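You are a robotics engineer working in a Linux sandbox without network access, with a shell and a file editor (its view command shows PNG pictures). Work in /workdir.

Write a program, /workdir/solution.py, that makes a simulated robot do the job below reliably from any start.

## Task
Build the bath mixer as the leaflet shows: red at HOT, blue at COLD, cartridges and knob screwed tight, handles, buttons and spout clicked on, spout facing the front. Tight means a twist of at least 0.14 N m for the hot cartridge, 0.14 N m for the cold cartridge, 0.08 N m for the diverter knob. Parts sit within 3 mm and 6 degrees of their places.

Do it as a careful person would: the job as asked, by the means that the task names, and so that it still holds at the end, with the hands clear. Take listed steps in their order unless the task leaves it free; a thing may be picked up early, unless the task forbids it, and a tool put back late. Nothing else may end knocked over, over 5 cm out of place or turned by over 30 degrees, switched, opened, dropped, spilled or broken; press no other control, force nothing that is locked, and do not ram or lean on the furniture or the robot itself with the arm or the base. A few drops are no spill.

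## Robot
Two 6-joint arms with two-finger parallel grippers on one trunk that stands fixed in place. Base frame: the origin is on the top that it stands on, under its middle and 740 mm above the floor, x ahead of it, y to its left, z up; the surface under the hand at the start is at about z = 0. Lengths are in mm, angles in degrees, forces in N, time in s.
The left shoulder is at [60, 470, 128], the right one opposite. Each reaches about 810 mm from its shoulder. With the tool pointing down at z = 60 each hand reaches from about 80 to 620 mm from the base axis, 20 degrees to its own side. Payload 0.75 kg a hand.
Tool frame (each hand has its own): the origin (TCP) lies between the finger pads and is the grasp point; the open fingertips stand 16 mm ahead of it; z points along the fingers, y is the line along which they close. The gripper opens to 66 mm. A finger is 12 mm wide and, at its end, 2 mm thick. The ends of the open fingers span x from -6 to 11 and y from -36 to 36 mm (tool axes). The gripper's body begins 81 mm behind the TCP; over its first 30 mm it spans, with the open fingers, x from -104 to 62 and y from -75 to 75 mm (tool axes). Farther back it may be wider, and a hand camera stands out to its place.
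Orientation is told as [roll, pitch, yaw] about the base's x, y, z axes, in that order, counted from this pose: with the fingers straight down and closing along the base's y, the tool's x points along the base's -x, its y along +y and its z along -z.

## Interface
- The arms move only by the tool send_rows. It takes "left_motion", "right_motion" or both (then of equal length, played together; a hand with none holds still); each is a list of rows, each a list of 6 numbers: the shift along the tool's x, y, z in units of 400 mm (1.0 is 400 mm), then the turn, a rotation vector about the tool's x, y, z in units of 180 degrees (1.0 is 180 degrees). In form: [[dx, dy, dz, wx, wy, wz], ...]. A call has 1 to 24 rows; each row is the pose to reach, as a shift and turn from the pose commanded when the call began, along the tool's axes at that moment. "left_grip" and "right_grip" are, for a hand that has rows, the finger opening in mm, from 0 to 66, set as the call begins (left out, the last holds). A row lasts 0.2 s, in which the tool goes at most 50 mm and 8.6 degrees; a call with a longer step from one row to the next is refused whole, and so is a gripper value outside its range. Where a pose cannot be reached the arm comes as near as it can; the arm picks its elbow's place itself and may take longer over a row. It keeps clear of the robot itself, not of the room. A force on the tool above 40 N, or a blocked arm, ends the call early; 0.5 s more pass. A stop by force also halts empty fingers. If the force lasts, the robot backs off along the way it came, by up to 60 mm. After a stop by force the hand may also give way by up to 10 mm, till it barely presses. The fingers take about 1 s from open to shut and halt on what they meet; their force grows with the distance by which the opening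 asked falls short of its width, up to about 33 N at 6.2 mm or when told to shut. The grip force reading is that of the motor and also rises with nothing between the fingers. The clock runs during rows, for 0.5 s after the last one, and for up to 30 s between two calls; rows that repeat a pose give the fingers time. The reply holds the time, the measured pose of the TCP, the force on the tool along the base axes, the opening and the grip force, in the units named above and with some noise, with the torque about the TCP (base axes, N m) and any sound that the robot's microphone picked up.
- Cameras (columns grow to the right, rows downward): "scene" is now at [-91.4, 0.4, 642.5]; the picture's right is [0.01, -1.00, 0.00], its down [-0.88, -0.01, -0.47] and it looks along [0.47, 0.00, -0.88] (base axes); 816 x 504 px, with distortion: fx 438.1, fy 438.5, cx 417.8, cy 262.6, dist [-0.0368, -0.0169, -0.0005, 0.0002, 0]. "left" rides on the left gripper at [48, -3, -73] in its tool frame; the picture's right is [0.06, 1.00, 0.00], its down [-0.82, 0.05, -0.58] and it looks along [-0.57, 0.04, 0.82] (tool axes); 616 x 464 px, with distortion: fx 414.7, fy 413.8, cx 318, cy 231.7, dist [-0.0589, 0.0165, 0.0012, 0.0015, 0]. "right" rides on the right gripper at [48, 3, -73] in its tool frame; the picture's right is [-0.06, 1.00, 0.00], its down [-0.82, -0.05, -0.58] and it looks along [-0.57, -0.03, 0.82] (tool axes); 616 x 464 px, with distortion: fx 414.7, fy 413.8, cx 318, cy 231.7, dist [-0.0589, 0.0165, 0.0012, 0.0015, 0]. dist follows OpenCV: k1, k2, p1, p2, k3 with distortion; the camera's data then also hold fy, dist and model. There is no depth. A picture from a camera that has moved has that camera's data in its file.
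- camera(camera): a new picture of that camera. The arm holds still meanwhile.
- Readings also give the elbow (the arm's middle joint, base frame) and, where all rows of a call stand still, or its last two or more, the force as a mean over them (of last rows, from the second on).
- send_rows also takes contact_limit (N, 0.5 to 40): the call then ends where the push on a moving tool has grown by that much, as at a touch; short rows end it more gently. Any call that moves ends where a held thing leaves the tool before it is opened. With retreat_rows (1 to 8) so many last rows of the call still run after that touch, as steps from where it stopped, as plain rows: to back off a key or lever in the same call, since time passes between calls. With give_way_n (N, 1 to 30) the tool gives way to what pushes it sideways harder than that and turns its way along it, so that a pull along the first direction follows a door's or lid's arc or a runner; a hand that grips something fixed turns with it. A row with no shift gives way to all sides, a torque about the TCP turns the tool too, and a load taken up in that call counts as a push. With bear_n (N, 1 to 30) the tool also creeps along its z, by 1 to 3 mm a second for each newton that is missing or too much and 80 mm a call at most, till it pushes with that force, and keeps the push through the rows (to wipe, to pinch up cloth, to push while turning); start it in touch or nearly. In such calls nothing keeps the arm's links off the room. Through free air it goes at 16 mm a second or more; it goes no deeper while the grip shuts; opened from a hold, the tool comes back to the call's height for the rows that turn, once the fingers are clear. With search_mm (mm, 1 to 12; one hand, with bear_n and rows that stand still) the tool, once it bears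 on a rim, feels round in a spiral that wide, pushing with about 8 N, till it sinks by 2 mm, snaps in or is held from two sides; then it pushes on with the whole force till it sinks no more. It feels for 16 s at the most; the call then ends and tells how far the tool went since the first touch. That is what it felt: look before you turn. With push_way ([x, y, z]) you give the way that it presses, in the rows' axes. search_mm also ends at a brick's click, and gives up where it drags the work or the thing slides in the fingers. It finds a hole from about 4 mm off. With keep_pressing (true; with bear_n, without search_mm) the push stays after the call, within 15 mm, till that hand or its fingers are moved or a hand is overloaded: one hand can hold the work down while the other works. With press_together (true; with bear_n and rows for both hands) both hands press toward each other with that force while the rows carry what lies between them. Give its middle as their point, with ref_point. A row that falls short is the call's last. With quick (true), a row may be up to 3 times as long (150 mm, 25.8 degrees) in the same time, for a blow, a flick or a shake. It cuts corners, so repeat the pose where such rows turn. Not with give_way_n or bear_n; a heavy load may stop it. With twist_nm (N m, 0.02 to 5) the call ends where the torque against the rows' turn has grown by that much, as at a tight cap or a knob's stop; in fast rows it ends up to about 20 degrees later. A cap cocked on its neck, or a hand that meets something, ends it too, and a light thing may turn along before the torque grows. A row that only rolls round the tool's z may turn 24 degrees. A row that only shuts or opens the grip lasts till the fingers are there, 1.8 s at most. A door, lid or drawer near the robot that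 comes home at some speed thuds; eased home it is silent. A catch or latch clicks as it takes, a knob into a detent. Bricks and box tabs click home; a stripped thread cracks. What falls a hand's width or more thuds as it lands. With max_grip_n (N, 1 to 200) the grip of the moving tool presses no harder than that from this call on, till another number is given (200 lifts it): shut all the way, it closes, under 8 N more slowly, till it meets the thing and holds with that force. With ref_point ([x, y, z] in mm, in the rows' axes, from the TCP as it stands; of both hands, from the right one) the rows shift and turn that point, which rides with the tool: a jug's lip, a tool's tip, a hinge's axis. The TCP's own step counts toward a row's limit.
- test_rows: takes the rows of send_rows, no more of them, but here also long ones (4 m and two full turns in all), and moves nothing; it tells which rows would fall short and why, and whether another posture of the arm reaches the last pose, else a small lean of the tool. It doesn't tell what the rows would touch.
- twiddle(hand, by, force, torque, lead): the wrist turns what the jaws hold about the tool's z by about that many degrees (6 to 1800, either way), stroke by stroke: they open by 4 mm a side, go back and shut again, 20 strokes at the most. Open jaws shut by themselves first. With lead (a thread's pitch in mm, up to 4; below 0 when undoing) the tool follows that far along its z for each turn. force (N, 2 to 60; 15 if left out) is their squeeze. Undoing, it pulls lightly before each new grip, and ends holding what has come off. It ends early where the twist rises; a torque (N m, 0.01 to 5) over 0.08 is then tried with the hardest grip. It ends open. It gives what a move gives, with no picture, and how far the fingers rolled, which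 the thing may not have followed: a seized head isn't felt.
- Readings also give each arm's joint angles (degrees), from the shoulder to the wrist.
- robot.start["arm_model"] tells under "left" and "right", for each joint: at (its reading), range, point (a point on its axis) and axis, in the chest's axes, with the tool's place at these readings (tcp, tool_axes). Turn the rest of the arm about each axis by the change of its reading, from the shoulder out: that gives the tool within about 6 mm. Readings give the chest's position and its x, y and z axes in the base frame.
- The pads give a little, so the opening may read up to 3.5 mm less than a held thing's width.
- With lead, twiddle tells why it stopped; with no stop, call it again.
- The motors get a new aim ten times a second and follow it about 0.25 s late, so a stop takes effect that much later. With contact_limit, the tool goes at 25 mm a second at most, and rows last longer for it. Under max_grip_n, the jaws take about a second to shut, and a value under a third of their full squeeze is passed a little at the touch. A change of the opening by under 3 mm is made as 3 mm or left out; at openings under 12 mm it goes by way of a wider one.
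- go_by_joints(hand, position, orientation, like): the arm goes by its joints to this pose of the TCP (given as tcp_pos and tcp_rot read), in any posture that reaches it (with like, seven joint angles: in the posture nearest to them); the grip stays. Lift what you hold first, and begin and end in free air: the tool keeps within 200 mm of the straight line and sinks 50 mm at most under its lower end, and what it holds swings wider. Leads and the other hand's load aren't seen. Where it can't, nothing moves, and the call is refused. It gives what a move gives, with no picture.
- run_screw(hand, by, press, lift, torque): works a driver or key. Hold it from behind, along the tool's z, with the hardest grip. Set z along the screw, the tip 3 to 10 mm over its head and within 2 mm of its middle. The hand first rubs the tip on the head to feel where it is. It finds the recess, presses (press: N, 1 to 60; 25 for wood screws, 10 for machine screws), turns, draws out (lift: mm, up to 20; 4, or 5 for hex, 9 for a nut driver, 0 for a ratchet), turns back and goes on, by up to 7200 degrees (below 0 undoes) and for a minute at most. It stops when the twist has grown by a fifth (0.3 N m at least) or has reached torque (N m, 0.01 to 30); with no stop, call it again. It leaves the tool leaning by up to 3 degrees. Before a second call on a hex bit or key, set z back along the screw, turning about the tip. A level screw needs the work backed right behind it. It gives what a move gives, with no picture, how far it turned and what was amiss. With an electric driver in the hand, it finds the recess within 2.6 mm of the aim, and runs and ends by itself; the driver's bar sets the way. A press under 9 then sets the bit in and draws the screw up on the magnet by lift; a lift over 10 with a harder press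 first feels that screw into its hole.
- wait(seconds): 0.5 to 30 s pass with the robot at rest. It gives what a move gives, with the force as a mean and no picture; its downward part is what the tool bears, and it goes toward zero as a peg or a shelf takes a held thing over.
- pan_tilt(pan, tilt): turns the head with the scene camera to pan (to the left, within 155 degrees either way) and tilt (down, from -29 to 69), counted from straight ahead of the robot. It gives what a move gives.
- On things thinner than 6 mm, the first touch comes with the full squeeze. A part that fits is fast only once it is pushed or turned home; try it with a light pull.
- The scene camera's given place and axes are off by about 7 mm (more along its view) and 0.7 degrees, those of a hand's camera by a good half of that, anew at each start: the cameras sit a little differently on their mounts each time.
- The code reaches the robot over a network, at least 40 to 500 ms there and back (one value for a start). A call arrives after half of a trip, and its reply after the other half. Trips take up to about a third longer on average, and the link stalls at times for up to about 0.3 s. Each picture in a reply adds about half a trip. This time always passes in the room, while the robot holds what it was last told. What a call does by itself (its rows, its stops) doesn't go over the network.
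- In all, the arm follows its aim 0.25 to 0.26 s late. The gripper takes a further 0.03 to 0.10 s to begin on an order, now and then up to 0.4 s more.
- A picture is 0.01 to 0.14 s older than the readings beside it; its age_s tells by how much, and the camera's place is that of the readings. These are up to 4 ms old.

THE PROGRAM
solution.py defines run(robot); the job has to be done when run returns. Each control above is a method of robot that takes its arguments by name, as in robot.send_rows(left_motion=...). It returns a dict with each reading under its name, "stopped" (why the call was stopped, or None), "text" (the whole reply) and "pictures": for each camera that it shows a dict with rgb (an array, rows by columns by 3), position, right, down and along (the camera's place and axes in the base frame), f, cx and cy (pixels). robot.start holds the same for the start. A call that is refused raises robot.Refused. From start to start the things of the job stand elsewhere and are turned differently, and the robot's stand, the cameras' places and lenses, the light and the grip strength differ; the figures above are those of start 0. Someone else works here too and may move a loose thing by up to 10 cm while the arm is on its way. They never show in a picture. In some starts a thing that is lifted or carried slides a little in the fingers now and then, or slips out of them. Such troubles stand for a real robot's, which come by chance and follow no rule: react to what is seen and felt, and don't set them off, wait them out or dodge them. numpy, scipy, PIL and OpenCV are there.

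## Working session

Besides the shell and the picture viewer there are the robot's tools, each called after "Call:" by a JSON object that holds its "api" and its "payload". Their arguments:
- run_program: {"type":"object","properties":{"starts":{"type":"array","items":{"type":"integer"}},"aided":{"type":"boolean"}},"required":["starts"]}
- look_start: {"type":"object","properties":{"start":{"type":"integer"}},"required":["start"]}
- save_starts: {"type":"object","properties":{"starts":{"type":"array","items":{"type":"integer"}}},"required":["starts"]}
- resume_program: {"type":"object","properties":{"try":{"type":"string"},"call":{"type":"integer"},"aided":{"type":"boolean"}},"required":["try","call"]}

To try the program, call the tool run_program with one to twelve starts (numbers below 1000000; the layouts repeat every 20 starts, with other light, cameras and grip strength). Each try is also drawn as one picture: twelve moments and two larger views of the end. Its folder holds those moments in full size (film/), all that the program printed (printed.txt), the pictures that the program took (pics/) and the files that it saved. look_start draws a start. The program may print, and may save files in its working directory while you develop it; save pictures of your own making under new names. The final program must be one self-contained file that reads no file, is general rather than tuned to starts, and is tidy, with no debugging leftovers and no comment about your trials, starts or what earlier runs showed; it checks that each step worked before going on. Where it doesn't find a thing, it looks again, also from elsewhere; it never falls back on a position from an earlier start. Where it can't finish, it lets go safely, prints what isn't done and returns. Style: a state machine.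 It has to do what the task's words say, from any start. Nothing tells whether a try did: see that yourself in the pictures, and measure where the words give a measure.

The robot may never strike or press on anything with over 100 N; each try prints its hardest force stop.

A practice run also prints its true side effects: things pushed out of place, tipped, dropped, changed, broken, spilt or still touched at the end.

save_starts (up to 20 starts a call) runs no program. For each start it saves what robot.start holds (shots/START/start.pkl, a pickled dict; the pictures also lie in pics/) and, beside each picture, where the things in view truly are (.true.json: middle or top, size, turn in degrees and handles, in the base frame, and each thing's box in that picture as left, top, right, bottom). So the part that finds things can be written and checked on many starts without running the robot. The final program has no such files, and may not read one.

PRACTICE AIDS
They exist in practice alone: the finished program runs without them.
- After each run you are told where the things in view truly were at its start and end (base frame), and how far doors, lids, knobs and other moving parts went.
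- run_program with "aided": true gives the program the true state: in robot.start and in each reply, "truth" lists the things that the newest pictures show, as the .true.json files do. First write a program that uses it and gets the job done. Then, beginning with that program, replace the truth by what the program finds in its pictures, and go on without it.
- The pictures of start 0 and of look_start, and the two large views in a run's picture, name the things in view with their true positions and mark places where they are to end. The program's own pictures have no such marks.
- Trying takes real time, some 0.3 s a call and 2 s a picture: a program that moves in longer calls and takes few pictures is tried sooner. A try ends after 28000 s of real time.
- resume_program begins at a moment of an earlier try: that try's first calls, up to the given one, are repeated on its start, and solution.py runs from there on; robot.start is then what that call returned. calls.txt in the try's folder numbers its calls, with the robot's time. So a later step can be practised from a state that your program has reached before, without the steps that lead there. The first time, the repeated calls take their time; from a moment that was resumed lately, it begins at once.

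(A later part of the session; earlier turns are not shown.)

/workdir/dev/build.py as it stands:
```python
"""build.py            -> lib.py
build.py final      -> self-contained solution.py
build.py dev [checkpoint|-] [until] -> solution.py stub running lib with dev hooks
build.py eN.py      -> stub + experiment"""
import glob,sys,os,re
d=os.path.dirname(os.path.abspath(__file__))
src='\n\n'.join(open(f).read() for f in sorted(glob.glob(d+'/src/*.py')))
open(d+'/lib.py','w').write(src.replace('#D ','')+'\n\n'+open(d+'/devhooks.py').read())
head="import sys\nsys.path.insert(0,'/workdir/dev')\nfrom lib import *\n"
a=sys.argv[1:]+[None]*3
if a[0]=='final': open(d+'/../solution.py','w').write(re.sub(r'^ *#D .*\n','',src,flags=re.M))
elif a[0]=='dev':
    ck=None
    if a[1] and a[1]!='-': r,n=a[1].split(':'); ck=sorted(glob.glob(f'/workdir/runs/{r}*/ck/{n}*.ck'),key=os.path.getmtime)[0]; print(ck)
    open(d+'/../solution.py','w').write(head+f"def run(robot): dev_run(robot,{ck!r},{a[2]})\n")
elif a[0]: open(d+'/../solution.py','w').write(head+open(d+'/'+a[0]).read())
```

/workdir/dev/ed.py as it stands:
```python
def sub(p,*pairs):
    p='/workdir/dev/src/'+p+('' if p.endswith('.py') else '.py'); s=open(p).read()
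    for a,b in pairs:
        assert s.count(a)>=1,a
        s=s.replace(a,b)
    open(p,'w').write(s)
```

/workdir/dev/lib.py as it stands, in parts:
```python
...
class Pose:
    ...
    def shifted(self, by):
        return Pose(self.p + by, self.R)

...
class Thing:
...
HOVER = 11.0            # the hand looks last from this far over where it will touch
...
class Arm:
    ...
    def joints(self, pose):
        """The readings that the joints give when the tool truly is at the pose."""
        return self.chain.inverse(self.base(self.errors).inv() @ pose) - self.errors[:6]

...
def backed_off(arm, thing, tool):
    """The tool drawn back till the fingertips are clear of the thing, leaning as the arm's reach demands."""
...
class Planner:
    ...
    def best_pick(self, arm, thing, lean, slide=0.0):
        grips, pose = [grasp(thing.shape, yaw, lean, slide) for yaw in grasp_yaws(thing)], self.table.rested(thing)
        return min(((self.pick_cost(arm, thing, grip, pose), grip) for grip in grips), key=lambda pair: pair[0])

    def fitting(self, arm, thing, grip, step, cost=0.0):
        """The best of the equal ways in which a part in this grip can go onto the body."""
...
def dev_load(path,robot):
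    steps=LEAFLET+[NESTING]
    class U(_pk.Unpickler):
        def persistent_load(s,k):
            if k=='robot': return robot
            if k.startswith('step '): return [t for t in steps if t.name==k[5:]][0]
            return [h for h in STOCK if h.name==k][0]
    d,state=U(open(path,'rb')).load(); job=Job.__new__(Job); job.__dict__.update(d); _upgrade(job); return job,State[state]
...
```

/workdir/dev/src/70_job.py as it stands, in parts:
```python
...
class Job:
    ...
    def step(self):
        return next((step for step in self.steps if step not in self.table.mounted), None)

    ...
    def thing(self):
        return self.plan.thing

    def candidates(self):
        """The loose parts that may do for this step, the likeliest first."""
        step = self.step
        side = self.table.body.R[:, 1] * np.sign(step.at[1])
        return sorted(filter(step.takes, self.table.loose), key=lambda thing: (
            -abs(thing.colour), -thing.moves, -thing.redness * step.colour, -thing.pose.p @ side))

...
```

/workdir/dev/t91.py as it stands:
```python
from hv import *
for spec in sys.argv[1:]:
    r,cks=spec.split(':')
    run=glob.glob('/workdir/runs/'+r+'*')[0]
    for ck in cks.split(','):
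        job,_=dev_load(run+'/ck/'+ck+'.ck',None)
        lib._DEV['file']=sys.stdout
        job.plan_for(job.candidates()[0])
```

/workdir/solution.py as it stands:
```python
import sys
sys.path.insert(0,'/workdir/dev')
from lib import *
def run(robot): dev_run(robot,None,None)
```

```bash
cd /workdir/dev/src; cat 40_arm.py
```

```text
# ---------------------------------------------------------------- an arm with its gripper and camera

# Corners of the finger on the tool's +y side, from the plane that it closes to: the near and far
# end of the tip, the tip's outer corner, and one point each up its outer and its far edge.
FINGER = np.array([[8.3, 0.07, 16], [-1.47, -0.13, 15.6], [8.3, 1.7, 16], [14.45, 15.2, -15], [-23.6, 6.05, -45]])
OPEN = 66.0
TIPS = 16.0             # the fingertips are this far ahead of the TCP
HOVER = 11.0            # the hand looks last from this far over where it will touch
JOINT_LOW = np.array([-170, -95, 25, -100, 8, -173])
JOINT_HIGH = np.array([170, 66, 168, 100, 120, 173])

# The room that a hand takes: its fingers' cross sections (z, x from, x to, thickness) and its body.
FINGER_SECTIONS = np.array([[16, -2, 9, 2], [-15, -13, 15, 16], [-45, -24, 21, 27], [-81, -35, 28, 40]])
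FINGER_SKIN = np.array([[x, y, z] for a, b in zip(FINGER_SECTIONS, FINGER_SECTIONS[1:])
                        for z, low, high, thickness in np.linspace(a, b, 5)
                        for x in np.linspace(low, high, 4) for y in (0, thickness)])
HAND = [Box(Pose([0, 0, -96]), (40, 75, 15)), Box(Pose([-52, 0, -111]), (52, 34, 30)),
        Box(Pose([50, 0, -86]), (15, 24, 25)), Rod([0, 0, -111], [0, 0, -225], 42)]
HAND_SKIN = np.vstack([solid.skin(22) for solid in HAND])


def fingers(gap):
    return [(FINGER + [0, gap / 2, 0]) * [1, side, 1] for side in (1, -1)]


def finger_outline(gap):
    curves = []
    for near, far, outer, outer_up, far_up in fingers(gap):
        curves += [line(near, far, 10, 0.12), line(near, outer, 2, 0.35),
                   line(outer, outer_up, 24, 0.04), line(far, far_up, 24, 0.04)]
    return np.vstack(curves)


class Chain:
    """The arm's kinematics; joints are heading, shoulder, elbow, forearm roll, wrist, tool roll."""

    def __init__(self, model, chest):
        points = np.array(model["point"], float)
        upper = points[3] - points[1]
        self.shoulder = points[1] + np.round(chest)
        self.upper, self.fore = norm(upper), norm(points[5] - points[3])
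        self.hand = norm(model["tcp"] - points[5])
        self.crook = angle_between(upper, Z) * np.sign(upper @ np.cross(model["axis"][1], Z)) - model["at"][1]

    def forward(self, q):
        plane = rotation(q[0] * Z)
        upper, fore = plane @ rotation((q[1] + self.crook) * Y), plane @ rotation((q[1] + q[2]) * Y)
        R = fore @ rotation(q[3] * Z) @ rotation(q[4] * Y) @ rotation(q[5] * Z)
        return Pose(self.shoulder + self.upper * upper[:, 2] + self.fore * fore[:, 2] + self.hand * R[:, 2], R)

    def points(self, q):
        """The elbow, the wrist and the TCP."""
        elbow = self.shoulder + self.upper * rotation(q[0] * Z) @ rotation((q[1] + self.crook) * Y) @ Z
        return np.vstack([elbow, self.forward(q)([-self.hand * Z, 0 * Z])])

    def links(self, q):
        """The upper arm and the forearm."""
        elbow, wrist, _ = self.points(q)
        return [Rod(self.shoulder, elbow, 50), Rod(elbow, wrist, 38)]

    def levers(self, q):
        """For each joint, in m, the levers of weights at the elbow, the wrist and the TCP."""
        heights = self.points(q)[:, 2]
        return np.array([heights - self.points(q + step)[:, 2] for step in 0.1 * np.eye(6)]) / np.radians(100)

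    def inverse(self, pose):
        """The joints for a pose, with the elbow up; out of reach, those of the stretched arm."""
        wrist = pose.p - self.hand * pose.R[:, 2] - self.shoulder
        cosine = (wrist @ wrist - self.upper ** 2 - self.fore ** 2) / (2 * self.upper * self.fore)
        bend = np.arccos(np.clip(cosine, -1, 1))
        raised = np.arctan2(self.fore * np.sin(bend), self.upper + self.fore * np.cos(bend))
        shoulder = angle_between(wrist, Z) - np.degrees(raised) - self.crook
        elbow = np.degrees(bend) + self.crook
        rest = (rotation(heading(wrist) * Z) @ rotation((shoulder + elbow) * Y)).T @ pose.R
        return np.array([heading(wrist), shoulder, elbow, heading(rest[:, 2]),
                         angle_between(rest[:, 2], Z), heading([-rest[2, 0], rest[2, 1]])])


# What may be wrong in an arm's readings, and by about how much: the zeros of the joints, the place
# and lean of the shoulder, the place and lean of the camera on the hand.
ERRORS = np.array([0.9, 0.3, 0.3, 2.5, 2.5, 3.0, 8, 8, 1.5, 0.3, 0.3, 0.4, 0.2, 0.7, 0.25, 0.25])

# The soft joints: the arm's weights at the elbow, the wrist and the TCP in N, how far each joint
# gives to a N m, and how far it trails its command, by itself and as a share of its sag.
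WEIGHTS = np.array([7.5, 5.3, 3.2])
GIVE = np.array([0.45, 0.19, 0.21, 0.6, 0.3, 0.5])
PLAY, LOADED_PLAY = np.array([0.1, 0.3, 0.2, 0.09, 0.13, 0.1]), 0.48
LEVER = np.radians([450, 500, 380, 200, 200, 40])       # mm at the fingertips to a degree


class Arm:
    """One arm. Poses going in and out are true ones, as far as the calibration knows them."""

    def __init__(self, robot, side):
        self.robot, self.side = robot, side
        self.chain = Chain(robot.start["arm_model"][side], robot.start["chest position"])
        self.errors = np.zeros(len(ERRORS))
        self.sightings = []
        self.barred = []                # joints at which the arm would meet the robot's own body
        self.sounds = ""
        self.note(robot.start)
        self.sense = np.zeros(6)        # which way each joint went last
        self.aim = self.command(self.q)
        self.mount, self.mount_support = Pose(), 0.0
        self.fit_mount(View(robot.start["pictures"][side]))

    def note(self, reply):
        self.reply = reply
        roll, pitch, yaw = reply[self.side + "_tcp_rot"]
        axes = rotation(yaw * Z) @ rotation(pitch * Y) @ rotation(roll * X) @ DOWN
        self.q = self.chain.inverse(Pose(reply[self.side + "_tcp_pos"], axes))
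        self.gap = reply[self.side + "_finger_gap"]
        self.twist = reply[self.side + "_moment"][2]
        self.push = reply[self.side + "_wrist_force"][2]
        self.sounds += "".join(line for line in reply.get("text", "").splitlines() if line.startswith("heard"))

    # ---- the camera and the calibration

    def fit_mount(self, view):
        """Finds the camera's place on the hand from the fingers in its picture; the clearest picture counts."""
        view.pose = self.chain.forward(self.q).inv() @ view.pose
        edges = finger_outline(self.gap)
        guesses = [Pose(depth * unit(view.eye)) for depth in range(-20, 21, 2)]
        for guess in search(view, lambda eye: edges[edges[:, 2] > 0], guesses, 55, keep=8):
            fit = refine(view, lambda eye: edges, guess, (3, 3, 4), 0.25, (), (8, 6, 3, 2), Pose(), view.eye)
            if fit.support >= self.mount_support:
                self.mount, self.mount_support = fit.pose.inv() @ view.pose, fit.support

    def look(self):
        view = View(self.robot.camera(camera=self.side)["pictures"][self.side])
        if not self.sightings:
            self.fit_mount(view)
        self.place_view(view)
        return view

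    def place_view(self, view):
        view.pose = self.mount
        covered = np.zeros((view.height, view.width), np.uint8)
        share = np.linspace(0, 1, 12)[:, None]
        for side, (near, far, outer, outer_up, far_up) in zip((1, -1), fingers(self.gap)):
            edge = view.project(np.vstack([far_up + (far - far_up) * share, near,
                                           outer + (outer_up - outer) * share * 1.25]))
            beyond = view.width / 2 + side * view.width
            edge = np.vstack([edge, [beyond, edge[-1, 1]], [beyond, 2 * view.height],
                              [edge[0, 0], 2 * view.height]])
            cv2.fillPoly(covered, [np.round(edge).astype(np.int32)], 1)
        view.clear = cv2.dilate(covered, np.ones((9, 9), np.uint8)) == 0
        view.pose = self.tool @ self.camera(self.errors)

    def base(self, errors):
        return Pose(errors[6:9]).turned(rotation([*errors[9:11], 0]), self.chain.shoulder)

    def actual(self, q, errors=None):
        errors = self.errors if errors is None else errors
        return self.base(errors) @ self.chain.forward(q + errors[:6])

    def camera(self, errors):
        """The camera's pose on the tool."""
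        return Pose(errors[11:14], rotation([*errors[14:16], 0])) @ self.mount

    def joints(self, pose):
        """The readings that the joints give when the tool truly is at the pose."""
        return self.chain.inverse(self.base(self.errors).inv() @ pose) - self.errors[:6]

    @property
    def tool(self):
        return self.actual(self.q)

    def calibrate(self, fit, known):
        """Learns from a thing at a known pose, just fitted about its origin in a picture."""
        firmness = np.linalg.inv(np.linalg.inv(fit.information + 1e-6 * np.eye(6))
                                 + np.diag(np.repeat([0.5, 0.12], 3) ** 2))
        in_camera = (self.tool @ self.camera(self.errors)).inv() @ fit.pose
        self.sightings.append((self.q, in_camera, known, np.linalg.cholesky(firmness).T))

        def misses(scaled):
            out = [scaled]
            for q, seen, there, weight in self.sightings:
                pose = self.actual(q, scaled * ERRORS) @ self.camera(scaled * ERRORS) @ seen
                miss = weight @ np.r_[pose.p - there.p, rotation_vector(pose.R @ there.R.T)]
                out.append(miss / (1 + miss @ miss / 25) ** 0.25)
            return np.concatenate(out)

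        self.errors = least_squares(misses, self.errors / ERRORS, max_nfev=8).x * ERRORS

    # ---- the room that it needs

    def allows(self, q):
        barred = any(np.all(np.abs(q - other) < [6, 4, 3, 10, 7, 20]) for other in self.barred)
        return bool(np.all((q > JOINT_LOW) & (q < JOINT_HIGH))) and not barred

    def reaches(self, pose):
        return self.allows(self.joints(pose))

    def clears_body(self, pose):
        """Asks the robot whether the arm, if it has to fold up for this pose, keeps clear of its own shoulder."""
        q = self.joints(pose)
        if q[2] > 125 and "no clear posture" in self.robot.test_rows(**self.motion([q + [0, 0, 1, 0, 0, 0]]))["text"]:
            self.barred.append(q)
        return self.allows(q)

    def solids(self):
        both = Box(Pose([0, 0, -32]), (25, self.gap / 2 + 25, 48))
        return self.chain.links(self.q) + [solid.at(self.tool) for solid in HAND + [both]]

    def room(self, q, gap, solids, load=None):
        """The distance to each solid at these joints; the hand's body keeps a margin of its own."""
        tool = self.actual(q)
        finger = FINGER_SKIN + [0, gap / 2, 0]
        near = np.vstack([finger, finger * [1, -1, 1]] + ([] if load is None else [load]))
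        far = np.vstack([tool(HAND_SKIN), self.chain.links(q)[1].skin(60)])
        return np.minimum(gaps(tool(near), solids), gaps(far, solids) - 6)

    # ---- moving

    def motion(self, aims):
        """The argument that commands the joints of aims, one row each."""
        start = self.chain.forward(self.aim).inv()
        steps = [start @ self.chain.forward(q) for q in aims]
        return {self.side + "_motion": [np.r_[step.p / 400, rotation_vector(step.R) / 180].tolist() for step in steps]}

    def send(self, aims, grip=None, **options):
        """Tells whether the call ran to its end."""
        if grip is not None:
            options[self.side + "_grip"] = float(np.clip(grip, 0, OPEN))
        self.note(self.robot.send_rows(**self.motion(aims), **options))
        self.aim = self.q.copy() if self.reply["stopped"] else aims[-1]
        return not self.reply["stopped"]

    def rows(self, start, end, pace=44.0):
        """Aims that lead from start to end in steps that a row can make."""
        jump = self.chain.forward(start).inv() @ self.chain.forward(end)
        turn = np.abs(end - start)
        turns = turn[5] / 22 if turn[:5].max() < 1e-6 else max(norm(rotation_vector(jump.R)), turn.max()) / 7.5
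        return list(np.linspace(start, end, int(max(norm(jump.p) / pace, turns)) + 2)[1:])

    def command(self, q, push=0.0):
        """The aim that brings the joints to q, against sag and play, and makes the tool push straight down."""
        sag = GIVE * (self.chain.levers(q) @ (WEIGHTS - [0, 0, push]))
        return q - sag + self.sense * (PLAY + LOADED_PLAY * np.abs(sag))

    def lead(self, path, pace=44.0, push=0.0):
        """Runs the joints along a path, which begins about where they are. Tells whether they were not stopped."""
        aims = [self.aim]
        for last, q in zip(path, path[1:]):
            self.sense = np.where(np.abs(q - last) * LEVER > 0.15, np.sign(q - last), self.sense)
            aims += self.rows(aims[-1], self.command(q, push), pace)
        aims.append(aims[-1])
        return all(self.send(aims[k:k + 24]) for k in range(1, len(aims), 24))

    def follow(self, path, pace=44.0):
        """Leads through free air, where the end of the move tells what the command truly is."""
        free = self.lead([self.q, *path], pace)
        if free:
            self.aim = self.command(self.q)
        return free

    def straight(self, start, end, spacing=24.0):
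        """The path of the joints on a straight line between two poses."""
        count = int(max(norm(end.p - start.p) / spacing, norm(rotation_vector(end.R @ start.R.T)) / 6)) + 1
        return [self.joints(start.toward(end, share)) for share in np.arange(1, count + 1) / count]

    def move(self, pose, spacing=24.0):
        return self.follow(self.straight(self.tool, pose, spacing))

    def settle(self, pose, sideways=0.8, along=1.5, tries=6):
        """Corrects till the fingertips are that near their place (a little less in the last tries) or blocked."""
        for count in range(tries):
            tips = self.tool(TIPS * Z)
            miss, ease = pose.inv()(tips) - TIPS * Z, max(1, (count + 2) / 4)
            if norm(miss[:2]) < sideways * ease and abs(miss[2]) < along * ease:
                break
            # The play of a joint that has to turn back is made up for only in part, so that it does not overshoot.
            self.sense = self.sense * np.where((self.joints(pose) - self.q) * LEVER * self.sense < -0.15, 0.6, 1)
            self.aim = self.command(self.q)
            self.move(pose, 10)
            if norm(miss) > max(4, 4 * norm(self.tool(TIPS * Z) - tips)):
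                break

    def height(self, pose):
        return self.tool.p[2] - pose.p[2]

    def line_up(self, pose, touch):
        """Comes down in small steps till it is right over the pose, a little higher than touch."""
        if self.height(pose) > touch + HOVER + 6:
            self.move(pose.shifted((touch + HOVER + 2) * Z), 8)
        for _ in range(7):
            if norm((self.tool(TIPS * Z) - pose(TIPS * Z))[:2]) < 0.6 and self.height(pose) < touch + 8:
                break
            self.move(pose.shifted(max(self.height(pose) - 3, touch + 4) * Z), 3)
        #D dev('lined up', self.tool.p - pose.p - touch * Z)

    def bear(self, pose, down, push):
        """Goes slowly down the plumb line of a pose, with about that push where it is in touch."""
        level = pose.shifted(self.height(pose) * Z)
        return self.lead([self.joints(level), self.joints(level.shifted(-down * Z))], 3.0, push)

    def lower(self, pose, touch=0.0, most=9.0):
        """Goes down to a pose, most gently about the height touch, or till it has to push more than most."""
        push = 0.0
        while (height := self.height(pose)) > 0.5 and push <= most:
            down = min(height + 1, 7 if height < touch - 4 else 4)
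            if not self.bear(pose, down, push):
                break
            #D dev('lowered', self.tool.p - pose.p, push, self.push)
            if height - self.height(pose) < down / 3:
                push += 4.5

    def relax(self, droop=0.6, push=0.0):
        """Leaves only that push in the command, and that share of what makes up for the play on the way down."""
        self.sense = np.array([0, droop, droop, 0, 0, 0])
        self.lead([self.q, self.q], push=push)

    def seek(self, pose):
        """Pushes lightly, feeling round for a hole, and goes down in it to the height of the pose."""
        if self.send([self.aim] * 3, bear_n=10, search_mm=4, push_way=(-Z @ self.tool.R).tolist()):
            # Only a stop takes back what the search has added to the command.
            self.send(self.rows(self.aim, self.joints(self.tool.shifted(-12 * Z)) - self.q + self.aim, 1.5),
                      contact_limit=0.5)
        #D dev_reply(self)
        self.lower(pose.shifted((self.tool.p - pose.p) * [1, 1, 0]), np.inf)

    def roll(self, by, **options):
        return self.send(self.rows(self.aim, self.aim + [0, 0, 0, 0, 0, by]), **options)

    def open(self, gap):
        self.send([self.aim], gap)

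    def shut(self, force=200):
        self.send([self.aim], 0, max_grip_n=force)
        self.pause()

    def pause(self):
        self.send([self.aim] * 3)
```

```bash
cd /workdir/dev; export OMP_NUM_THREADS=1; python3 build.py; cat > t94.py <<'E'
from hv import *
for spec in sys.argv[1:]:
    r,ck=spec.split(':')
    run=glob.glob('/workdir/runs/'+r+'*')[0]
    job,_=dev_load(run+'/ck/'+ck+'.ck',None); P=job.planner; thing=job.candidates()[0]; step=job.step
    print(spec,step.name)
    for lean in range(-24,25,2):
        for arm in job.arms:
            pick,grip=P.best_pick(arm,thing,lean)
            if pick<np.inf:
                p=P.fitting(arm,thing,grip,step,0)
                if p:
                    tool=p.target.shifted(1.5*Z)@grip
                    print('  ',lean,arm.side,'pick %.1f put %.1f'%(pick,p.cost),[round(arm.joints(t)[2]) for t in (tool,backed_off(arm,Thing(thing.shape,p.target),tool),tool.shifted((step.over+HOVER-step.rest)*Z))])
E
grep -n "knob" ../runs/057_start208/dev.txt | cut -c1-170 | head -20; python3 t94.py 059_start245:764_GRASP
```

```text
250:382 -- CHOOSE diverter knob t 628.4
251:384 plan right diverter knob 19.5 [181.9 -277.5 -0.2] [401.1 1.3 75.5] [57.0 -13.0 146.0 -2.0 40.0 -5.0] [54.0 49.0 35.0 -2.0 88.0 -13.0] lean 6.0 tilt 0.13 0.00
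252:384 -- APPROACH diverter knob t 628.4
255:391 plan right diverter knob 19.6 [181.5 -277.5 0.3] [401.1 1.3 75.5] [56.0 -13.0 146.0 -1.0 41.0 -12.0] [54.0 49.0 35.0 -2.0 88.0 -13.0] lean 6.0 tilt 0.00 0.00
256:391 -- GRASP diverter knob t 638.9
261:401 -- CARRY diverter knob t 651.7
262:405 -- INSERT diverter knob t 661.9
265:406 PRINT diverter knob: the place is out of reach in this grip
266:406 -- CHOOSE diverter knob t 661.9
268:406 -- CARRY diverter knob t 661.9
269:409 -- SET_DOWN diverter knob t 671.1
274:423 -- CHOOSE diverter knob t 686.3
275:423 plan right diverter knob 19.5 [231.3 -180.7 -0.0] [401.0 1.6 75.5] [60.0 12.0 114.0 -5.0 58.0 -16.0] [55.0 50.0 34.0 -5.0 89.0 -162.0] lean 6.0 tilt 0.00 0.00
276:423 -- APPROACH diverter knob t 686.3
279:426 plan right diverter knob 19.5 [231.2 -182.1 -0.0] [401.0 1.6 75.5] [60.0 12.0 115.0 -5.0 58.0 -15.0] [55.0 50.0 34.0 -5.0 89.0 -162.0] lean 6.0 tilt 0.00 0.00
280:426 -- GRASP diverter knob t 691.2
285:437 -- CARRY diverter knob t 705.5
286:441 -- INSERT diverter knob t 717.8
296:453 -- SCREW diverter knob t 730.7
305:517 -- TIGHTEN diverter knob t 841.3
059_start245:764_GRASP spout
   14 right pick 3.6 put 8.5 [37, 26, 25]
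   16 right pick 5.1 put 7.1 [40, 30, 29]
   18 right pick 7.0 put 7.4 [42, 29, 33]
   20 right pick 10.6 put 8.0 [44, 27, 36]
   22 right pick 13.7 put 8.2 [37, 28, 26]
```

```bash
cd /workdir/dev; export OMP_NUM_THREADS=1; python3 t94.py 057_start208:391_GRASP; PYTHONPATH=. python3 - <<'E'
from ed import sub
sub('60_planning',("""    return (0.1 * (crowding ** 2).max() + roll / 70 + max(roll - 163, 0) + max(40 - joints[:, 2].min(), 0) / 3
""","""    stretch = max(40 - joints[:, 2].min(), 0) / 3 + max(30 - joints[-1, 2], 0)
    return (0.1 * (crowding ** 2).max() + roll / 70 + max(roll - 163, 0) + stretch
"""))
E
python3 build.py; python3 t91.py 059_start245:764_GRASP 057_start208:391_GRASP; grep -h " plan " ../runs/05[79]_*/dev.txt | grep -v None | awk '{print}' | sed 's/\[/ [ /g;s/\]/ ] /g' | python3 -c "
import sys,re
rows=[]
for l in sys.stdin:
    g=re.findall(r'\[([^\]]*)\]',l); name=' '.join(l.split('[')[0].split()[2:]); e=float(g[3].split()[2]); e0=float(g[2].split()[2])
    if e<42 or e0<42: rows.append((name.rsplit(' ',1)[0],e0,e,l.split('lean')[1].split()[0]))
for r in sorted(set(rows)): print(r)
" | head -50
```

```text
057_start208:391_GRASP diverter knob
   -24 right pick 1.9 put 2.4 [55, 54, 52]
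   -22 right pick 1.9 put 2.4 [53, 52, 50]
   -20 right pick 1.8 put 2.4 [51, 49, 47]
   -18 right pick 1.8 put 2.4 [48, 46, 45]
   -16 right pick 1.4 put 2.3 [46, 43, 42]
   -14 right pick 1.4 put 2.7 [50, 48, 46]
   -12 right pick 1.1 put 2.8 [43, 40, 39]
   -10 right pick 0.7 put 3.2 [45, 43, 41]
   -8 right pick 0.5 put 4.7 [40, 37, 36]
   -6 right pick 0.5 put 7.2 [35, 29, 28]
   6 right pick 0.4 put 16.4 [35, 29, 28]
   8 right pick 0.4 put 4.8 [38, 34, 33]
   10 right pick 0.4 put 2.9 [43, 40, 38]
   12 right pick 0.4 put 2.4 [47, 45, 43]
   14 right pick 0.4 put 2.1 [44, 41, 40]
   16 right pick 0.4 put 1.9 [47, 44, 43]
   18 right pick 0.4 put 1.9 [50, 48, 46]
   20 right pick 0.4 put 1.9 [52, 51, 49]
   22 right pick 0.4 put 1.9 [54, 53, 51]
   24 right pick 0.4 put 1.9 [57, 56, 54]
0 plan right spout 24.0 [437.1 -155.7 4.0] [307.7 56.4 68.5] [42.0 21.0 95.0 -8.0 50.0 -154.0] [70.0 46.0 40.0 -15.0 90.0 -109.0] lean 16.0 tilt 0.82 0.00
('left cold cartridge', 124.0, 35.0, '0.00')
('left cold cartridge', 124.0, 36.0, '0.00')
('left cold cartridge', 125.0, 34.0, '0.00')
('left cold cartridge', 125.0, 35.0, '0.00')
('left cold cartridge', 125.0, 36.0, '0.00')
('left cold valve seat', 120.0, 40.0, '0.00')
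('left cold valve seat', 120.0, 41.0, '0.00')
('left hot cartridge', 104.0, 36.0, '0.00')
('left hot handle', 122.0, 37.0, '4.0')
('left hot valve seat', 39.0, 55.0, '8.0')
('left hot valve seat', 40.0, 55.0, '8.0')
('left hot valve seat', 41.0, 55.0, '8.0')
('left hot valve seat', 130.0, 41.0, '14.0')
('left hot valve seat', 131.0, 41.0, '14.0')
('right cold shroud', 41.0, 110.0, '10.0')
('right cold valve seat', 37.0, 113.0, '10.0')
('right collar', 131.0, 40.0, '6.0')
('right collar', 131.0, 41.0, '6.0')
('right collar', 132.0, 40.0, '6.0')
('right diverter knob', 114.0, 34.0, '6.0')
('right diverter knob', 115.0, 34.0, '6.0')
('right diverter knob', 118.0, 34.0, '6.0')
('right diverter knob', 146.0, 35.0, '6.0')
('right diverter knob', 152.0, 34.0, '6.0')
('right diverter knob', 155.0, 36.0, '0.00')
('right hot handle', 96.0, 40.0, '0.00')
('right spout', 91.0, 38.0, '14.0')
('right spout', 92.0, 38.0, '14.0')
('right spout', 92.0, 39.0, '14.0')
('right spout', 93.0, 38.0, '14.0')
('right spout', 94.0, 38.0, '14.0')
('right spout', 94.0, 39.0, '14.0')
('right spout', 98.0, 39.0, '0.00')
('right spout', 99.0, 39.0, '0.00')
('right spout', 100.0, 39.0, '0.00')
('right spout', 104.0, 40.0, '0.00')
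('right spout', 105.0, 40.0, '0.00')Traceback (most recent call last):
  File "/workdir/dev/t91.py", line 8, in <module>
    job.plan_for(job.candidates()[0])
    ~~~~~~~~~~~~^^^^^^^^^^^^^^^^^^^^^
  File "/workdir/dev/lib.py", line 2137, in plan_for
    if plan.arm.clears_body(tool) and plan.arm.clears_body(backed_off(plan.arm, thing, tool)):
       ~~~~~~~~~~~~~~~~~~~~^^^^^^
  File "/workdir/dev/lib.py", line 1042, in clears_body
    if q[2] > 125 and "no clear posture" in self.robot.test_rows(**self.motion([q + [0, 0, 1, 0, 0, 0]]))["text"]:
                                            ^^^^^^^^^^^^^^^^^^^^
AttributeError: 'NoneType' object has no attribute 'test_rows'
```

```bash
cd /workdir/dev; export OMP_NUM_THREADS=1; PYTHONPATH=. python3 - <<'E'
from ed import sub
sub('60_planning',("max(30 - joints[-1, 2], 0)","max(28 - joints[-1, 2], 0)"))
E
python3 build.py; python3 t91.py 059_start245:764_GRASP; python3 build.py final; wc ../solution.py; awk 'length>120' ../solution.py | head; python3 -m pyflakes ../solution.py 2>&1 | head; grep -n -i "dev\b\|dev(\|#D\|start [0-9]\|trial\|earlier" ../solution.py | head; sed -n 1,30p ../solution.py
```

```text
0 plan right spout 23.4 [437.1 -155.7 4.0] [307.7 56.4 68.5] [42.0 21.0 95.0 -8.0 50.0 -154.0] [70.0 46.0 40.0 -15.0 90.0 -109.0] lean 16.0 tilt 0.82 0.00
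  2372  14839 118691 ../solution.py
python3.13: No module named pyflakes
"""Builds the bath mixer of the leaflet with two soft arms and three cameras.

Lengths are in mm and angles in degrees. Things are found by fitting their outlines to the edges
in a picture. The mixer body is the gauge for everything else: it corrects the head camera and
calibrates both arms. The job itself is the state machine in class Job, at the end.
"""
import copy
from dataclasses import dataclass, field
from enum import Enum, auto
from functools import cached_property

import cv2
import numpy as np
from scipy.optimize import least_squares


# ---------------------------------------------------------------- geometry

X, Y, Z = np.eye(3)
DOWN = np.diag([-1.0, 1.0, -1.0])


def norm(v):
    return float(np.linalg.norm(v))


def unit(v):
    return np.asarray(v, float) / (norm(v) + 1e-12)
```

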